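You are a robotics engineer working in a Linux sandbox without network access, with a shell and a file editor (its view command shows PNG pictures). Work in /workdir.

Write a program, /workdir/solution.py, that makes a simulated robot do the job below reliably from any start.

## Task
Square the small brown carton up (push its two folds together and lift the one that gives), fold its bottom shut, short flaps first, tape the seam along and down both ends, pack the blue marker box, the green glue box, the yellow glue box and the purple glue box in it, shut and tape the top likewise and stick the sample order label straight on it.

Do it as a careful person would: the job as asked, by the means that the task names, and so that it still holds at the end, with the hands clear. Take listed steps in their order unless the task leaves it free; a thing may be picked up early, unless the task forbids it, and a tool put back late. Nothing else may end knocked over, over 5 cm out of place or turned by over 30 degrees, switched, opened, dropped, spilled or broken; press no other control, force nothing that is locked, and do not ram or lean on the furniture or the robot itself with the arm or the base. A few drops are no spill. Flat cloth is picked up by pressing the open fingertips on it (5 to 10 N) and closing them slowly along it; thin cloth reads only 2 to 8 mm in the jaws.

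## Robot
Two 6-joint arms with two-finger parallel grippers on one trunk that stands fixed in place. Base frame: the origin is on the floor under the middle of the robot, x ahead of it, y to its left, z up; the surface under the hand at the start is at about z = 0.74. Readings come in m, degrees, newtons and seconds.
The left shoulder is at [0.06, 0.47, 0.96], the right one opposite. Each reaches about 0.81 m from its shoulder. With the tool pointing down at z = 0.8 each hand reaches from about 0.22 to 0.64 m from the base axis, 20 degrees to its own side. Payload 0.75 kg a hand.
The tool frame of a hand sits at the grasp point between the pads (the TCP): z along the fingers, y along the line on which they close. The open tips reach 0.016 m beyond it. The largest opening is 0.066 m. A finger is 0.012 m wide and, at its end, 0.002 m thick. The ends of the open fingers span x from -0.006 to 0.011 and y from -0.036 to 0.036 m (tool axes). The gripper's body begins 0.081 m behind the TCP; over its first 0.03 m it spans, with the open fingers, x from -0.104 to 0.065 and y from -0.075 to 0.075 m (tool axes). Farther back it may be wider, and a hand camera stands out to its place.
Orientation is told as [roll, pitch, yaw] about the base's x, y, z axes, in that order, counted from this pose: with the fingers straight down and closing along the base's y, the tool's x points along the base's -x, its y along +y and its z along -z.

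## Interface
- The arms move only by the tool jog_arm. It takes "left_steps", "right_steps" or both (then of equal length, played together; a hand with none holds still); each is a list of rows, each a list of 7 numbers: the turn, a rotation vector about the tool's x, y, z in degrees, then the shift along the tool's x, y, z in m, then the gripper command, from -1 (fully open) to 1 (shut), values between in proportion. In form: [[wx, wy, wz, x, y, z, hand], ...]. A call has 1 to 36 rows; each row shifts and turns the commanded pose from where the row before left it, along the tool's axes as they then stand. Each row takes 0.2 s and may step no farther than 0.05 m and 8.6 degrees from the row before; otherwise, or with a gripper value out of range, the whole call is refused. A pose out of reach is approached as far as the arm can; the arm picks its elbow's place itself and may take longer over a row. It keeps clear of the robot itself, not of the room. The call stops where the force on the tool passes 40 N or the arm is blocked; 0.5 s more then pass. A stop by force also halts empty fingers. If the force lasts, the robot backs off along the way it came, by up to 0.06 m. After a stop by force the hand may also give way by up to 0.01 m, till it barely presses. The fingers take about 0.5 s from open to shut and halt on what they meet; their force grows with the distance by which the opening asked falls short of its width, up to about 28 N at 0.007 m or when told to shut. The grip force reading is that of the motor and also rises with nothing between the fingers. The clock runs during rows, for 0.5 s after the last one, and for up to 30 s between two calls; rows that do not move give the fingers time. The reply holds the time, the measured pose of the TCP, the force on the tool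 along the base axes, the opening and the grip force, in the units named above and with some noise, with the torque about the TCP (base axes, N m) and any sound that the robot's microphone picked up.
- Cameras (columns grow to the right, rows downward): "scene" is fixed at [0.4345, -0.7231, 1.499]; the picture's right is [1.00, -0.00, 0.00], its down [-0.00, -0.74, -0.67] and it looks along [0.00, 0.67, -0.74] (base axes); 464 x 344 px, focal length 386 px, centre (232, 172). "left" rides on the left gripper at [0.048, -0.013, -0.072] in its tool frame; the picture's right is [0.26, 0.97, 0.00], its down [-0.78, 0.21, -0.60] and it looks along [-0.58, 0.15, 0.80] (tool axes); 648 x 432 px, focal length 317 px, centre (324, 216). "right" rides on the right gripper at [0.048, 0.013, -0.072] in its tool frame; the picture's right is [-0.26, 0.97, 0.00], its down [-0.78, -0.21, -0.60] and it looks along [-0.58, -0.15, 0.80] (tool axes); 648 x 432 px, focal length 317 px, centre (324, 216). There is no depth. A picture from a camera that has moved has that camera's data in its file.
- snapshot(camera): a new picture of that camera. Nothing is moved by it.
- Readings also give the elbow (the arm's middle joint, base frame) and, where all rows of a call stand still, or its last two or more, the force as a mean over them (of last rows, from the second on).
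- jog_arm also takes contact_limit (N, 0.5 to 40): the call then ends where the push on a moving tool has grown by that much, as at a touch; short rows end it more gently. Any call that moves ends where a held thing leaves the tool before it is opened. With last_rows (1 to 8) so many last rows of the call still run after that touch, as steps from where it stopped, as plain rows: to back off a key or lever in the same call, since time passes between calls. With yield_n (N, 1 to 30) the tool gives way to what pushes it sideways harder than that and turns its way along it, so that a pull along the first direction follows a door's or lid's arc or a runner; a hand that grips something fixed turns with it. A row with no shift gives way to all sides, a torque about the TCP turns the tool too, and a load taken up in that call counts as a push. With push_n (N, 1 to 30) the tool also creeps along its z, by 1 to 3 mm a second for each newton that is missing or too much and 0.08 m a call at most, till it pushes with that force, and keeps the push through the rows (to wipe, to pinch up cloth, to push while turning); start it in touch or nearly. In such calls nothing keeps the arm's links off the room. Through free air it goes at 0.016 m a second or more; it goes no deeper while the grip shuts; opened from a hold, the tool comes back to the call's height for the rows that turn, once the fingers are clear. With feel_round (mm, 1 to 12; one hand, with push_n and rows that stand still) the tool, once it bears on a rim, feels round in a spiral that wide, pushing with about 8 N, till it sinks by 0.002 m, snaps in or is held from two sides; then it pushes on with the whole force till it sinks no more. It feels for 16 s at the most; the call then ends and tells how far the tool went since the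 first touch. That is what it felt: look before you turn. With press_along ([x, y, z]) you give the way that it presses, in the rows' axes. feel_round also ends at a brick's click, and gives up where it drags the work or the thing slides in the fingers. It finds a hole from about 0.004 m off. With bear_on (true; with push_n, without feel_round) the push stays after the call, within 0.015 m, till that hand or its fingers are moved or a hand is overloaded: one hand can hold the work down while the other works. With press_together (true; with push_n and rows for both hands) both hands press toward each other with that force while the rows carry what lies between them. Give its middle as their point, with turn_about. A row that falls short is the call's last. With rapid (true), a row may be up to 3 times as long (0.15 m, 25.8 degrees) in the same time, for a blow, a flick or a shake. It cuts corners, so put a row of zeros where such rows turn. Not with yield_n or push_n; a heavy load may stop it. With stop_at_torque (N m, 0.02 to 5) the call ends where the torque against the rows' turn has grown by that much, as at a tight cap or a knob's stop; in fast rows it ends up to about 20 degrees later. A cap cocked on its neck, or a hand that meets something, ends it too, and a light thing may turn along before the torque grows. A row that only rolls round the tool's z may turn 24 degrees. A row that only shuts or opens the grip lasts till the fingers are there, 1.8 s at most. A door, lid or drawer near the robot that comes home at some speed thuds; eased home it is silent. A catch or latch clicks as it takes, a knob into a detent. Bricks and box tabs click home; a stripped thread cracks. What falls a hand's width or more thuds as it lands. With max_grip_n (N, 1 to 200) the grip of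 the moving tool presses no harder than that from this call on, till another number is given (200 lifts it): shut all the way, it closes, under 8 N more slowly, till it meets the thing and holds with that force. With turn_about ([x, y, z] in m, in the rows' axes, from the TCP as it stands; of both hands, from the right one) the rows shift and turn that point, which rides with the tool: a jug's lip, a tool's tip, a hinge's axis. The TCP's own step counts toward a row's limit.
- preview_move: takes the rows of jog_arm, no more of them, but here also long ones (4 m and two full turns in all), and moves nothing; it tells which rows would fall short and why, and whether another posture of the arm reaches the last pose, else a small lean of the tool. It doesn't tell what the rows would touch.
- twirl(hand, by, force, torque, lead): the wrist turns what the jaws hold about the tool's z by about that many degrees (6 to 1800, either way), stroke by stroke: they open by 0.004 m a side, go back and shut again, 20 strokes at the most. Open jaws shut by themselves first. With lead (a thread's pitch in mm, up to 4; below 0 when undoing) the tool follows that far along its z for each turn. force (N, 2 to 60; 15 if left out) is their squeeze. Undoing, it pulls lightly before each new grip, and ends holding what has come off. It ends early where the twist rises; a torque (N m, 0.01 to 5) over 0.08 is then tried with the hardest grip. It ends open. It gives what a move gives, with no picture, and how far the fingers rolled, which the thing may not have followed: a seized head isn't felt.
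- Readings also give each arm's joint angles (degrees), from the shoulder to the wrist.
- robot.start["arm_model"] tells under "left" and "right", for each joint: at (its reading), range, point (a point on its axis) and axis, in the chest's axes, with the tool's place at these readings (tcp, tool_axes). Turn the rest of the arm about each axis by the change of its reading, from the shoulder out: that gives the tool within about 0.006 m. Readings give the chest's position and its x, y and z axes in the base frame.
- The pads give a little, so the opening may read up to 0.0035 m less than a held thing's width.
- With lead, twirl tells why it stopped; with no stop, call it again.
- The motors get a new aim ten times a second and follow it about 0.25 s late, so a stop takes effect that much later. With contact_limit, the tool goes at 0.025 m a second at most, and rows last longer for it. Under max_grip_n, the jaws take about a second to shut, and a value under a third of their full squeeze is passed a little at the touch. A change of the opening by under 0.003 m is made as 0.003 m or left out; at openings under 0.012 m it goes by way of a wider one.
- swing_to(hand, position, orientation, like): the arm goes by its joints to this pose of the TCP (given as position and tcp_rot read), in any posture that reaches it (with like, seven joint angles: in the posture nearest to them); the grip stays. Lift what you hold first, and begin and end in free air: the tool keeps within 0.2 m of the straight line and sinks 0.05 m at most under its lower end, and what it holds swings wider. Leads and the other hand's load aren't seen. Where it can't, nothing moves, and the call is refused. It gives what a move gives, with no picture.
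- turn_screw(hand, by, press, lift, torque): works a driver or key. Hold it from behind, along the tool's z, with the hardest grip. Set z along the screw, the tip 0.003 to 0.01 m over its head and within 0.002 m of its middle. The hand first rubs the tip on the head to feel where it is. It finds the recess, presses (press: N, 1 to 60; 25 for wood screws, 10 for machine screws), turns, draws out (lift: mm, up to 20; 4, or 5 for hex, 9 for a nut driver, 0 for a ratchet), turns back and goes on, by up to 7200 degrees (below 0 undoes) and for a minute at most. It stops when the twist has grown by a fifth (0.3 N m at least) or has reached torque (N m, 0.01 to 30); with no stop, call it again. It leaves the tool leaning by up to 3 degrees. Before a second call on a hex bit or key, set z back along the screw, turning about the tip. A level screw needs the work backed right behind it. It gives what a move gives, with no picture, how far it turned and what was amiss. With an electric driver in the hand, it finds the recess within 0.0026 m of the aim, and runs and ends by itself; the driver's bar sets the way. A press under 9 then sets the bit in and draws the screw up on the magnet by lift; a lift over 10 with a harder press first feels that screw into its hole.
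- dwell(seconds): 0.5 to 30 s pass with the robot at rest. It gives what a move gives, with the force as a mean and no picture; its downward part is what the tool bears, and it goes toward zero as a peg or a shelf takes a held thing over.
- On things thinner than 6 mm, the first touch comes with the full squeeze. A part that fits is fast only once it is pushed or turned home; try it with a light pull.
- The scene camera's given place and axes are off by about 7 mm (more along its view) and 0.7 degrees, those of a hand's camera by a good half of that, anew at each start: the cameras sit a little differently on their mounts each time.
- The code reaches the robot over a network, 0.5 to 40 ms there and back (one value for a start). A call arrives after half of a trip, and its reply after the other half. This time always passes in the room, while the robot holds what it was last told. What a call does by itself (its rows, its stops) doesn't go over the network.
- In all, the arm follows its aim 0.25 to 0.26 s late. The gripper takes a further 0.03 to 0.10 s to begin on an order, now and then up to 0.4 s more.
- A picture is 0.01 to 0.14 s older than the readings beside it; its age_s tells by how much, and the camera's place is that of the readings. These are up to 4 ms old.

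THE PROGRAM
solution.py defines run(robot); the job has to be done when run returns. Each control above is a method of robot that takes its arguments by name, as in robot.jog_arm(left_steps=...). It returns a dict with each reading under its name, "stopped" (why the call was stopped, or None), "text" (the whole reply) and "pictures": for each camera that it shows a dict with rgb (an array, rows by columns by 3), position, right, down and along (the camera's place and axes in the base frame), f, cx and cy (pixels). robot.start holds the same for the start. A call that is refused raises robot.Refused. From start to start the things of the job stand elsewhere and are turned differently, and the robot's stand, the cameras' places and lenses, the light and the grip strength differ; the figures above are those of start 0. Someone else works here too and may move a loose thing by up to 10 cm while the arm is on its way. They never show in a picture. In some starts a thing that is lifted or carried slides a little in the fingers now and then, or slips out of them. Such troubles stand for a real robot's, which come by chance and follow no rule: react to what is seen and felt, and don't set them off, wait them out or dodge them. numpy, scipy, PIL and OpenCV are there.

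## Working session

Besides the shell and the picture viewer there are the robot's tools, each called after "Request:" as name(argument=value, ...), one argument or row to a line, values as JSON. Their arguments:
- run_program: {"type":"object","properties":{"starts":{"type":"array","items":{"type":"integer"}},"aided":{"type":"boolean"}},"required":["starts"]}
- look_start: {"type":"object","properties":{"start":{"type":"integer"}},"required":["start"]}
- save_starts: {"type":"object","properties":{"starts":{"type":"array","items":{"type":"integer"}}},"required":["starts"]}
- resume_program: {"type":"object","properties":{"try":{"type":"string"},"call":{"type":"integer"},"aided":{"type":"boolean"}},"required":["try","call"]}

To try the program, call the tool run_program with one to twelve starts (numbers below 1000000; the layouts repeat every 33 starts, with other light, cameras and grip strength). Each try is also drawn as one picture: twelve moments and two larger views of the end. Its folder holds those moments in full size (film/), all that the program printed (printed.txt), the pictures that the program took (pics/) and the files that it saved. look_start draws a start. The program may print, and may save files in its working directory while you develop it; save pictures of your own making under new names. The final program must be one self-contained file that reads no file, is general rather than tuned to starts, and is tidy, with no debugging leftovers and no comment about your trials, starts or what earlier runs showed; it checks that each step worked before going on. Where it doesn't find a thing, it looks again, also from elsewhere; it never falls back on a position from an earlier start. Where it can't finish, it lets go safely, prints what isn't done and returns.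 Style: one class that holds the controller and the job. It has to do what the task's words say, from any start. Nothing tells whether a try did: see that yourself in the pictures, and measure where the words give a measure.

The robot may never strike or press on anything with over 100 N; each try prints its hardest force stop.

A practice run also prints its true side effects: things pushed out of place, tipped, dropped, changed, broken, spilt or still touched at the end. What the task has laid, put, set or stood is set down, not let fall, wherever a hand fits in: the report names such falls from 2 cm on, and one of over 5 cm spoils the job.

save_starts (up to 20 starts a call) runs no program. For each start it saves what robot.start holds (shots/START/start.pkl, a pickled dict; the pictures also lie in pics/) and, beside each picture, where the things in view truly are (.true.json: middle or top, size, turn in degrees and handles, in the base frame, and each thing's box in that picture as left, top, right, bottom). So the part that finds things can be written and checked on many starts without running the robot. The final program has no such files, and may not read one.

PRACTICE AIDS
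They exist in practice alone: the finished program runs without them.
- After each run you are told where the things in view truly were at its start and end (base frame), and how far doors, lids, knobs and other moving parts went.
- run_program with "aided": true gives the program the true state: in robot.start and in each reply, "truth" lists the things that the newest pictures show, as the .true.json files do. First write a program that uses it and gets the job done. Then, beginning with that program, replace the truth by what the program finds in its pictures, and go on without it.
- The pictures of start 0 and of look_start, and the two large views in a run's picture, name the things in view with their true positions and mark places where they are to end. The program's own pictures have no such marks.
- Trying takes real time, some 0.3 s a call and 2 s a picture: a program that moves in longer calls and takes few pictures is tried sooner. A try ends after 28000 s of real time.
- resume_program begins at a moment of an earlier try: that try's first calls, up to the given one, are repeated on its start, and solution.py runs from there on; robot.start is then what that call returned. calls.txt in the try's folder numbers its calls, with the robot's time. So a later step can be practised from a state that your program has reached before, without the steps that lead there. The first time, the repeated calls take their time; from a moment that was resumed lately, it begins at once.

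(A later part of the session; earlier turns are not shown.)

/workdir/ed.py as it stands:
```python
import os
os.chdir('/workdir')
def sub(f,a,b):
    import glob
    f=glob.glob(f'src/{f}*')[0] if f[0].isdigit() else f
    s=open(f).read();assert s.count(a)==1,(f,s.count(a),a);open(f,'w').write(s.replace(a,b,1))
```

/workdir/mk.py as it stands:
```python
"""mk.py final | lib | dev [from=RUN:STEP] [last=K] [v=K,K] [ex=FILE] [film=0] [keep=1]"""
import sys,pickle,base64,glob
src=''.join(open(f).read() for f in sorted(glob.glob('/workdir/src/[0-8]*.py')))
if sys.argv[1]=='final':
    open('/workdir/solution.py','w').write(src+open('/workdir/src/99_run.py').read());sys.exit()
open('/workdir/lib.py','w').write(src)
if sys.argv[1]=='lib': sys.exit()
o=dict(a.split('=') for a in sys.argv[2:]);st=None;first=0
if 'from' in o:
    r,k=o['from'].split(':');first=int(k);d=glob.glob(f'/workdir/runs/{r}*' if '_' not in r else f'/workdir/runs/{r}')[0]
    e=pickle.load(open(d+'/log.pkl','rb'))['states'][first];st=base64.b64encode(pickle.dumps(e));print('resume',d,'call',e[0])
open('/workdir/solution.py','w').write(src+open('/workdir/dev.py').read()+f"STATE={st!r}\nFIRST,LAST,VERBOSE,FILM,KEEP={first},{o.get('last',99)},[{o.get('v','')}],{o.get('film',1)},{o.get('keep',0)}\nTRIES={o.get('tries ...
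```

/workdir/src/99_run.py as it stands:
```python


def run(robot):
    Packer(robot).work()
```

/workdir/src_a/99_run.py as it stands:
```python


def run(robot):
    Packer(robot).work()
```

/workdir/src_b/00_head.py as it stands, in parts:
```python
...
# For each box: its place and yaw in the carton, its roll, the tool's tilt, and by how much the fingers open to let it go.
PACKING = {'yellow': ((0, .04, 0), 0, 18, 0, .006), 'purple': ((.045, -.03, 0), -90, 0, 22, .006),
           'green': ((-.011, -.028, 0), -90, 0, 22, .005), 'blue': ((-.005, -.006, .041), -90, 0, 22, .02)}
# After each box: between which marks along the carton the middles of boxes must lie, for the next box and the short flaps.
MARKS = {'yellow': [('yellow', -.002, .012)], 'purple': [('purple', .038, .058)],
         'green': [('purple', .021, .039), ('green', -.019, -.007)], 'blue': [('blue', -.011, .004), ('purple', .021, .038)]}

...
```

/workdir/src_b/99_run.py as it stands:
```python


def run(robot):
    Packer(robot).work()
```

```bash
cd /workdir && python3 - <<'EOF'
from ed import *
sub('00',"'yellow': ((0, .04, 0), 0, 18","'yellow': ((-.002, .04, 0), 0, 18")
sub('00',"('yellow', -.002, .012)","('yellow', -.002, .008)")
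sub('00',"[('purple', .021, .039), ('green'","[('purple', .02, .037), ('green'")
sub('00',"('purple', .021, .038)]}","('purple', .02, .037)]}")
EOF
grep -n "^MARKS" -A2 src/00_head.py; cat src/60_tape.py
```

```text
66:MARKS = {'yellow': [('yellow', -.002, .008)], 'purple': [('purple', .038, .058)],
67-         'green': [('purple', .02, .037), ('green', -.019, -.007)], 'blue': [('blue', -.011, .004), ('purple', .02, .037)]}
68-

    # ---- The tape

    def take_gun(self):
        """Take the gun by its handle, at a slant at which the butt comes to rest on the hand."""
        def action(slant, turn):
            def at(z):
                return {RIGHT: shifted(resting('gun', self.place['gun']) @ gun_grasp(slant, turn), z * Z)}

            self.gap[RIGHT] = .05
            self.reach(at(.07))
            self.confirm('gun', RIGHT)
            self.move(at(.04))
            self.settle(RIGHT)
            self.confirm('gun', RIGHT)
            self.probe(at(0))
            self.settle(RIGHT)
            self.grip({RIGHT: 0})
            self.expect(abs(self.opening(RIGHT) - .023) < .006, 'the gun is not in the fingers')
            self.hold_gun(inverse(gun_grasp(54)), bulk=False)
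            del self.world['gun']
            self.move(at(.08 + .2 * sin(54 - slant)), speed=.05)
            self.hold_gun(self.held[RIGHT].pose)

        if not self.held[RIGHT]:
            self.perform(action, product(SLANTS, (0, 9, -9)), [RIGHT], ['gun', 'table'])

    def hold_gun(self, T, bulk=True):
        """Note how the gun sits in the hand. On its way up from its place or down to it, its bulk is known to fit."""
        points = np.vstack([beads(solid) for solid in gun_solids(T)]) if bulk else carry(T, [(.02, 0, 0)])
        self.held[RIGHT] = SimpleNamespace(name='gun', pose=T, points=points, width=.024, mass=.4, tip=carry(T, ROLLER))

    def show_gun(self, yaw):
        """Hold the gun up before both cameras, to see where its roller is."""
        T, self.gap[LEFT] = flat_pose(.43, -.15, yaw, 1.08), OPEN
        self.reach({RIGHT: T @ inverse(self.held[RIGHT].pose)})
        self.travel({LEFT: self.vantage(LEFT, carry(T, .05 * X), T[:3, :3] @ (0, .24, .17))})
        self.expect(self.inspect(RIGHT, HANDS, .008, 2, 2), 'the gun is not to be made out in the hand')

    def return_gun(self):
        """Lay the gun down where it was at the start."""
        def action(slant, farther, turn):
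            figures = self.home['gun'] + (farther, 0, turn)
            low = resting('gun', figures) @ gun_grasp(slant)
            self.reach({RIGHT: shifted(low, (.09 + .2 * sin(54 - slant)) * Z)})
            self.hold_gun(self.held[RIGHT].pose, bulk=False)
            self.move({RIGHT: shifted(low, (.02 + .2 * sin(54 - slant)) * Z)})
            self.move({RIGHT: low}, speed=.03)
            self.held[RIGHT] = None
            self.note('gun', figures)
            self.require(lambda: not (farther or turn) or self.nearness('gun', ['table']) > .004, 'the gun would touch something')
            self.grip({RIGHT: .05})
            self.shift({RIGHT: .07 * Z})

        if self.held[RIGHT] or norm((self.place['gun'] - self.home['gun']) * [1, 1, .002]) > .042:
            self.take_gun()
            self.park(LEFT)
            self.perform(action, product(SLANTS, (0, .015, .025), (0, 9, -9)), [RIGHT], ['gun', 'table'])
            self.watch('gun', [RIGHT])

    def stroke(self, lower):
        """Roll the tape up the far end, along the seam and down the near end, while the left hand holds the flaps.
        The lower the handle is at the near end, the less the push twists the gun in the fingers."""
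        def gun(x, z, rise, y=0.):
            R = np.column_stack([ry(rise) @ X, ry(rise) @ Z, -Y])
            return {RIGHT: top @ pose((x, y, z) - R @ ROLLER, R) @ inverse(self.held[RIGHT].pose)}

        def over(z, x=-.06, y=0.):
            return {LEFT: top @ tips(np.array([x, y, z]), pointing(X, 30))}

        def beside(z, y=.06):
            return {LEFT: top @ corner(np.array([.04, y, z]), pointing(-Y, 40))}

        top, self.gap[LEFT] = self.rim() @ pose(.002 * Z), OPEN
        along, force = top[:3, 0], min(9 + self.tries, 13)
        self.reach({**over(.15), **gun(.165, -.015, 78)})
        self.confirm('carton')
        self.move(over(.06))
        self.move(over(.004), speed=.05)
        self.press({LEFT: -18 * Z})
        self.foresee(self.stance, self.place['carton'], 90, 100)
        self.move(gun(.15, -.034, 80), speed=.08)
        self.settle(RIGHT)
        self.heard = ''
        self.move(gun(.135, -.034, 80), speed=.03)
        self.press({RIGHT: 4 * Z - force * along})
        lag = self.follow(RIGHT, -along)
        self.move(gun(.135 - lag, -.004, 76), speed=.03)
        self.move(gun(.135, .012, 74), gun(.131, .022 + lag / 2, 72), speed=.03, pushes={RIGHT: 4 * Z})
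        self.listen('rip', 'the tape does not take on the far end')
        self.settle(RIGHT, tolerance=.003)
        self.move(gun(.11 - 1.3 * lag, .022 + lag / 2, 72), speed=.03, pushes={RIGHT: -2 * along})
        self.move(gun(.108 - 1.3 * lag, .012, 72), speed=.02, pushes={RIGHT: -9 * Z - 2 * along})
        self.move(gun(.055, .012, 72), speed=.04)
        self.press({RIGHT: -11 * Z})
        self.move(over(.02, -.075), pushes={LEFT: 0 * Z})
        self.move(over(.04, -.09, .1), beside(.04, .1), beside(.02))
        self.move(beside(.002), speed=.04, pushes={LEFT: -15 * Z})
        self.move(gun(-.06, .012, 60), gun(-.12, .012, 50), speed=.05, pushes={RIGHT: -9 * Z - along})
        self.move(gun(-.143, .01, 45 - .7 * lower), speed=.03, pushes={RIGHT: -2 * along})
        self.settle(RIGHT, tolerance=.003)
        self.expect('snap' not in self.heard, 'the tape has torn on the seam')
        self.listen('rip', 'the tape does not run along the seam')
        self.move(gun(-.143, -.008, 42 - lower), speed=.03, pushes={RIGHT: -3 * Z})
        for more in 0, 3:
            if not (more and 'rip' in self.heard):
                self.move(gun(-.135, -.01, 40 - lower), speed=.02, pushes={RIGHT: (force + more) * along - 3 * Z})
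                self.move(gun(-.135 + self.follow(RIGHT, along), -.03, 38 - lower), speed=.03)
        self.listen('rip', 'the tape does not take on the near end')
        self.move(gun(-.16, -.026, 45 - lower), speed=.04, pushes={RIGHT: 0 * Z})
        self.move(gun(-.175, .01, 55), gun(-.19, .05, 55, -.06), speed=.04)
        for _ in range(2):
            if not self.rehearsal and 'snap' not in self.heard:
                self.shift({RIGHT: .04 * (Z - Y)}, speed=.04)
        self.listen('snap', 'the tape has not come off the gun')
        self.move(beside(.06), pushes={LEFT: 0 * Z})

    def tape(self):
        self.park(LEFT)
        self.take_gun()
        self.perform(self.show_gun, [(20,), (0,), (40,)], [RIGHT])
        self.perform(self.stroke, [(20,), (14,), (8,), (0,)], touching=['carton'])
        self.watch('carton')
        self.expect(self.place['carton'][[4, 6]].min() > 75, 'the tape does not hold the flaps')
```

```bash
cd /workdir && cat src/30_see.py | sed -n '1,62p;108,200p'; cat src/70_label.py
```

```text
    # ---- Seeing

    def shape(self, name, stance=None):
        return partial(carton_shape, stance or self.stance) if name == 'carton' else partial(resting_shape, name)

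    def spread(self, name, stance=None):
        return np.array([.03, .03, 15] + LOOSENESS[stance or self.stance] * (name == 'carton'))

    def note(self, name, figures):
        """Keep where a thing is, and the room that it takes up."""
        self.place[name] = figures = np.array(figures, float)
        if name == 'gun':
            self.world[name] = gun_solids(resting(name, figures))
        elif name == 'label':
            self.world['feeder'] = [cuboid(flat_pose(*figures), FEEDER, (.025, 0, FEEDER[2] / 2))]
        if name != 'gun':
            self.world[name], = self.shape(name)(figures).values()

    def picture(self, camera):
        shot = self.call('snapshot', camera=camera)['pictures'][camera]
        told = pose(shot['position'], np.column_stack([shot['right'], shot['down'], shot['along']]))
        view = SimpleNamespace(hand=camera, pose=told @ self.lens, rgb=np.ascontiguousarray(shot['rgb']), odds={}, fingers=[],
                               white=self.white.get(camera), f=shot['f'], centre=np.array([shot['cx'], shot['cy']]) - .5)
        if camera in HANDS:
            self.mount[camera], view.q = inverse(self.read(camera)) @ told, self.joints(camera)
            view.mount = inverse(forward(self.nominal[camera], view.q)) @ told
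            view.pose = camera_pose(view, self.arm[camera])
            view.fingers = finger_outlines(view, self.tool(camera), self.opening(camera))
        return view

    def vantage(self, hand, point, offset):
        """A free posture in which the camera sees a point, clear of the fingers, from about this offset."""
        for nearer in np.arange(0, 1, .1):
            eye = point + offset + nearer * (SHOULDER[hand] + (.2, -.1 * SIDE[hand], .25) - point - offset)
            camera = pose(eye, frame(point - eye, X) @ rz(np.arange(0, 360, 15)) @ rx(-15))
            q = postures(self.arm[hand], camera @ inverse(self.mount[hand])).reshape(-1, 6)
            q = q[(leeway(q) > 6) & (np.abs(q[:, 4]) > 15)]
            q = q[self.clearance(hand, q) > .04] if len(q) else q
            if len(q):
                return min(q, key=lambda p: np.abs(p - self.goal[hand]).sum() + np.abs(p - REST).sum())
        return REST

    def guesses(self, name, views, within):
        """Ways in which a thing may stand: as it was last or, failing that, otherwise and within this distance of there."""
        stance, figures = self.stance, self.place.get(name, np.array([.45, 0, -90 * (name == 'carton')]))
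        if name in self.place:
            yield stance, figures
        if not within:
            return
        ways = [(stance, figures)]
        if name == 'carton':
            early = stance in ('flat', 'lying') or (stance == 'upended' and figures[[5, 7]].max() < 45)
            ways = ways[:name in self.place] + [(way, np.r_[figures[:3], shear, flaps * 2])
                                                for k, (way, shear, *flaps) in enumerate(STAGES) if way == stance or (early and k < 5)]
        floor = level(TABLE + .01)
        allowed = (norm(GRID - figures[:2]) < within) & (distance(floor, [self.table]) == 0)
        allowed &= distance(floor, self.solids((name, 'table', 'stand') + ('feeder',) * (name == 'label'))) > .01
        for stance, figures in ways:
            for found in search(views, self.shape(name, stance), figures, allowed, 2 if name == 'carton' else 4):
                yield stance, found

        return view

    def inspect(self, hand, cameras, slide, droop=.5, twist=.5):
        """See that a thing is still in the hand, and how it sits there now. Returns whether that could be made out."""
        def shape(figures):
            return dict(list(posed_shape(held.name, T @ screw(figures) @ held.pose).items())[:1])

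        if self.rehearsal:
            return True
        held, T = self.held[hand], self.tool(hand)
        self.expect(abs(self.opening(hand) - held.width) < .007, f'the {held.name} is no longer in the fingers')
        views, spread = [self.picture(camera) for camera in cameras], np.array([slide, slide / 5, slide, droop, 5, twist])
        swings = (0, 7, 14, 21, -7, -14) if held.name == 'gun' else (0,)
        found = max((fit(views, shape, np.r_[0, 0, 0, 0, swing, 0.], spread, .015) for swing in swings), key=lambda f: f.count * f.share)
        seen = found.share > .45 and found.count > 30
        if seen:
            held.pose, held.points = screw(found.figures) @ held.pose, carry(screw(found.figures), held.points)
        return seen

    def align_scene(self):
        """Make the scene camera agree with the hands' cameras on where the things are."""
        view = self.picture('scene')
        view.white = self.white.setdefault('scene', white_balance([view]))
        shapes = [self.shape(name)(self.place[name]) for name in self.place if name in self.world and name != 'label']
        self.lens = self.lens @ correction(view, shapes)

    def survey(self):
        """Tour the table with both cameras, work out the arms' errors from what they see, and find the things."""
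        tour = SURVEY + self.random.normal(0, 2, SURVEY.shape) * bool(self.white)
        self.travel({h: tour[0] for h in HANDS})
        views = []
        for q in tour:
            self.sweep({h: q for h in HANDS})
            views += [self.picture(h) for h in HANDS]
        self.white = {h: white_balance([view for view in views if view.hand == h]) for h in HANDS}
        pairs, rays = shared_points(views)
        arms = calibration(views, pairs, rays)
        self.expect(arms, 'the pictures do not fit together')
        self.arm, self.place = arms, {}
        self.world = {name: self.world[name] for name in ('table', 'stand')}
        for view in views:
            view.white, view.pose = self.white[view.hand], camera_pose(view, arms[view.hand])
        self.world['leaflet'] = leaflet_solids(triangulated(views, pairs, rays))
        self.table = table_top(views)
        for name in 'carton', 'gun', 'label', *BOXES:
            self.expect(self.recognise(name, views, 2, .55), f'the {name} is not to be seen')
        motion = levelling(views, [(self.shape(name), self.place[name]) for name in ('gun', *BOXES)])
        for hand in HANDS:
            arms[hand].base = motion @ arms[hand].base
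        for view in views:
            view.pose = motion @ view.pose
        for name in self.place:
            self.recognise(name, views, 0, .55)
        self.home = dict(self.place)
        self.align_scene()
        self.world['beside'] = [block([0, self.table[:, 1].max() + .03, 0], [2, 2, .8])]

    # ---- The label

    def take_label(self, turn, dip, yaw):
        """Pinch the end of the label that stands out from the feeder, and draw it off."""
        def at(back, x=0., z=0.):
            T = flat_pose(*self.place['label'], FEEDER_TOP - .001)
            return {RIGHT: T @ label_grasp(turn, dip, yaw, x - .042, z) @ pose(-back * Z)}

        clear, self.gap[RIGHT] = .025 + .025 * sin(yaw), .016 + .03 * sin(dip)
        self.reach(at(clear, -.004, .045))
        self.confirm('label')
        self.move(at(clear))
        self.settle(RIGHT)
        self.move(at(0), speed=.04)
        self.settle(RIGHT)
        self.grip({RIGHT: 0})
        sheet = inverse(label_grasp(turn, 0, yaw)) @ pose(R=ry(DROOP)) @ pose(.041 * X)
        self.held[RIGHT] = SimpleNamespace(name='label', pose=sheet, **vars(EMPTY))
        self.move(at(0, -.006, .012), at(0, -.013, .06), at(0, -.018, .13), speed=.06)
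        self.held[RIGHT].points = beads(cuboid(sheet, (*LABEL[:2], .02)))

    def label_place(self):
        return self.rim() @ pose((0, -.04, .002))

    def rubber(self, x, y, z):
        return {LEFT: self.label_place() @ corner(np.array([x, y, z]), pointing(-Y, 50))}

    def lay_label(self):
        """Lay the label on the right flap, far edge first, and hold it down with the left hand while the right lets go."""
        def at(a, dip, z=0.):
            T = self.label_place() @ pose((.057, 0, z) - .098 * ry(a) @ X, ry(dip + DROOP)) @ pose(.041 * X)
            return {RIGHT: T @ inverse(held.pose)}

        held, self.gap[LEFT] = self.held[RIGHT], OPEN
        self.reach(at(38, 25, .04))
        self.travel({LEFT: self.vantage(LEFT, self.label_place()[:3, 3], np.array([.05, .1, .3]))})
        self.confirm('carton', LEFT)
        self.inspect(RIGHT, [LEFT], .003, droop=5)
        self.move(at(38, 25, .02))
        self.settle(RIGHT)
        self.move(at(38, 25), at(28, 28), at(18, 35), at(9, 40), speed=.03)
        self.held[RIGHT], self.gap[LEFT] = None, .03
        self.reach(self.rubber(.03, .08, .05))
        self.move(self.rubber(.03, 0, .03), self.rubber(.03, 0, .001), speed=.05)
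        self.press({LEFT: -8 * Z})
        self.grip({RIGHT: .008})
        self.shift({RIGHT: self.rim()[:3, :3] @ (-.025, 0, .004)}, speed=.03)
        self.shift({RIGHT: .07 * Z - .1 * Y}, speed=.06)
        self.move(self.rubber(-.04, 0, .001), speed=.04)
        self.move(self.rubber(-.04, .05, .06), pushes={LEFT: 0 * Z})

    def find_label(self):
        """How the label lies on the carton, or None."""
        if self.rehearsal:
            return np.zeros(3)
        self.gap[LEFT] = OPEN
        self.park(RIGHT)
        for offset in (-.02, .05, .3), (-.1, .1, .35):
            self.travel({LEFT: self.vantage(LEFT, self.label_place()[:3, 3], np.array(offset))})
            view = self.confirm('carton', LEFT)
            found = fit([view], lambda f: posed_shape('label', self.label_place() @ flat_pose(*f, 0)), np.zeros(3),
                        np.array([.02, .02, 10]))
            if found.share > .6 and found.count > 25:
                return found.figures
        return None

    def label(self):
        def action(*variant):
            self.take_label(*variant)
            self.perform(self.lay_label, touching=['carton'])

        if self.held[RIGHT]:
            self.perform(self.lay_label, touching=['carton'])
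        elif not self.tries or self.find_label() is None:
            self.watch('label', [RIGHT])
            grasps = sorted(product((1, -1), (15, 22, 30, 38, 45), (0, 20, 40, 55)), key=lambda g: 2 * g[1] + g[2])
            self.perform(action, grasps, [RIGHT], ['label', 'feeder'])
        figures = self.find_label()
        self.expect(figures is not None, 'the label is not on the carton')
        self.expect(abs(figures[2]) < 8, 'the label is not straight')

    def rub_label(self):
        """Rub the label down along both sides, from its middle outward."""
        def action():
            self.gap[LEFT] = .03
            self.reach(self.rubber(0, .05, .06))
            self.confirm('carton')
            for y, x in product((-.022, .022), (.038, -.038)):
                self.move(self.rubber(0, y, .02), pushes={LEFT: 0 * Z})
                self.move(self.rubber(0, y, .001), speed=.04, pushes={LEFT: -7 * Z})
                self.move(self.rubber(x, y, .001), speed=.04)
                self.move(self.rubber(x, y, .02), speed=.06, pushes={LEFT: 0 * Z})
            self.shift({LEFT: .05 * Z})

        self.perform(action, hands=[LEFT], touching=['carton'])
```

```bash
cd /workdir && python3 mk.py dev tries=8 && rm -f runs/13[1-7]_*/log.pkl; df -h /workdir | tail -1
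```

```text
/dev/vda        252G  6.5G   75G   8% /
```

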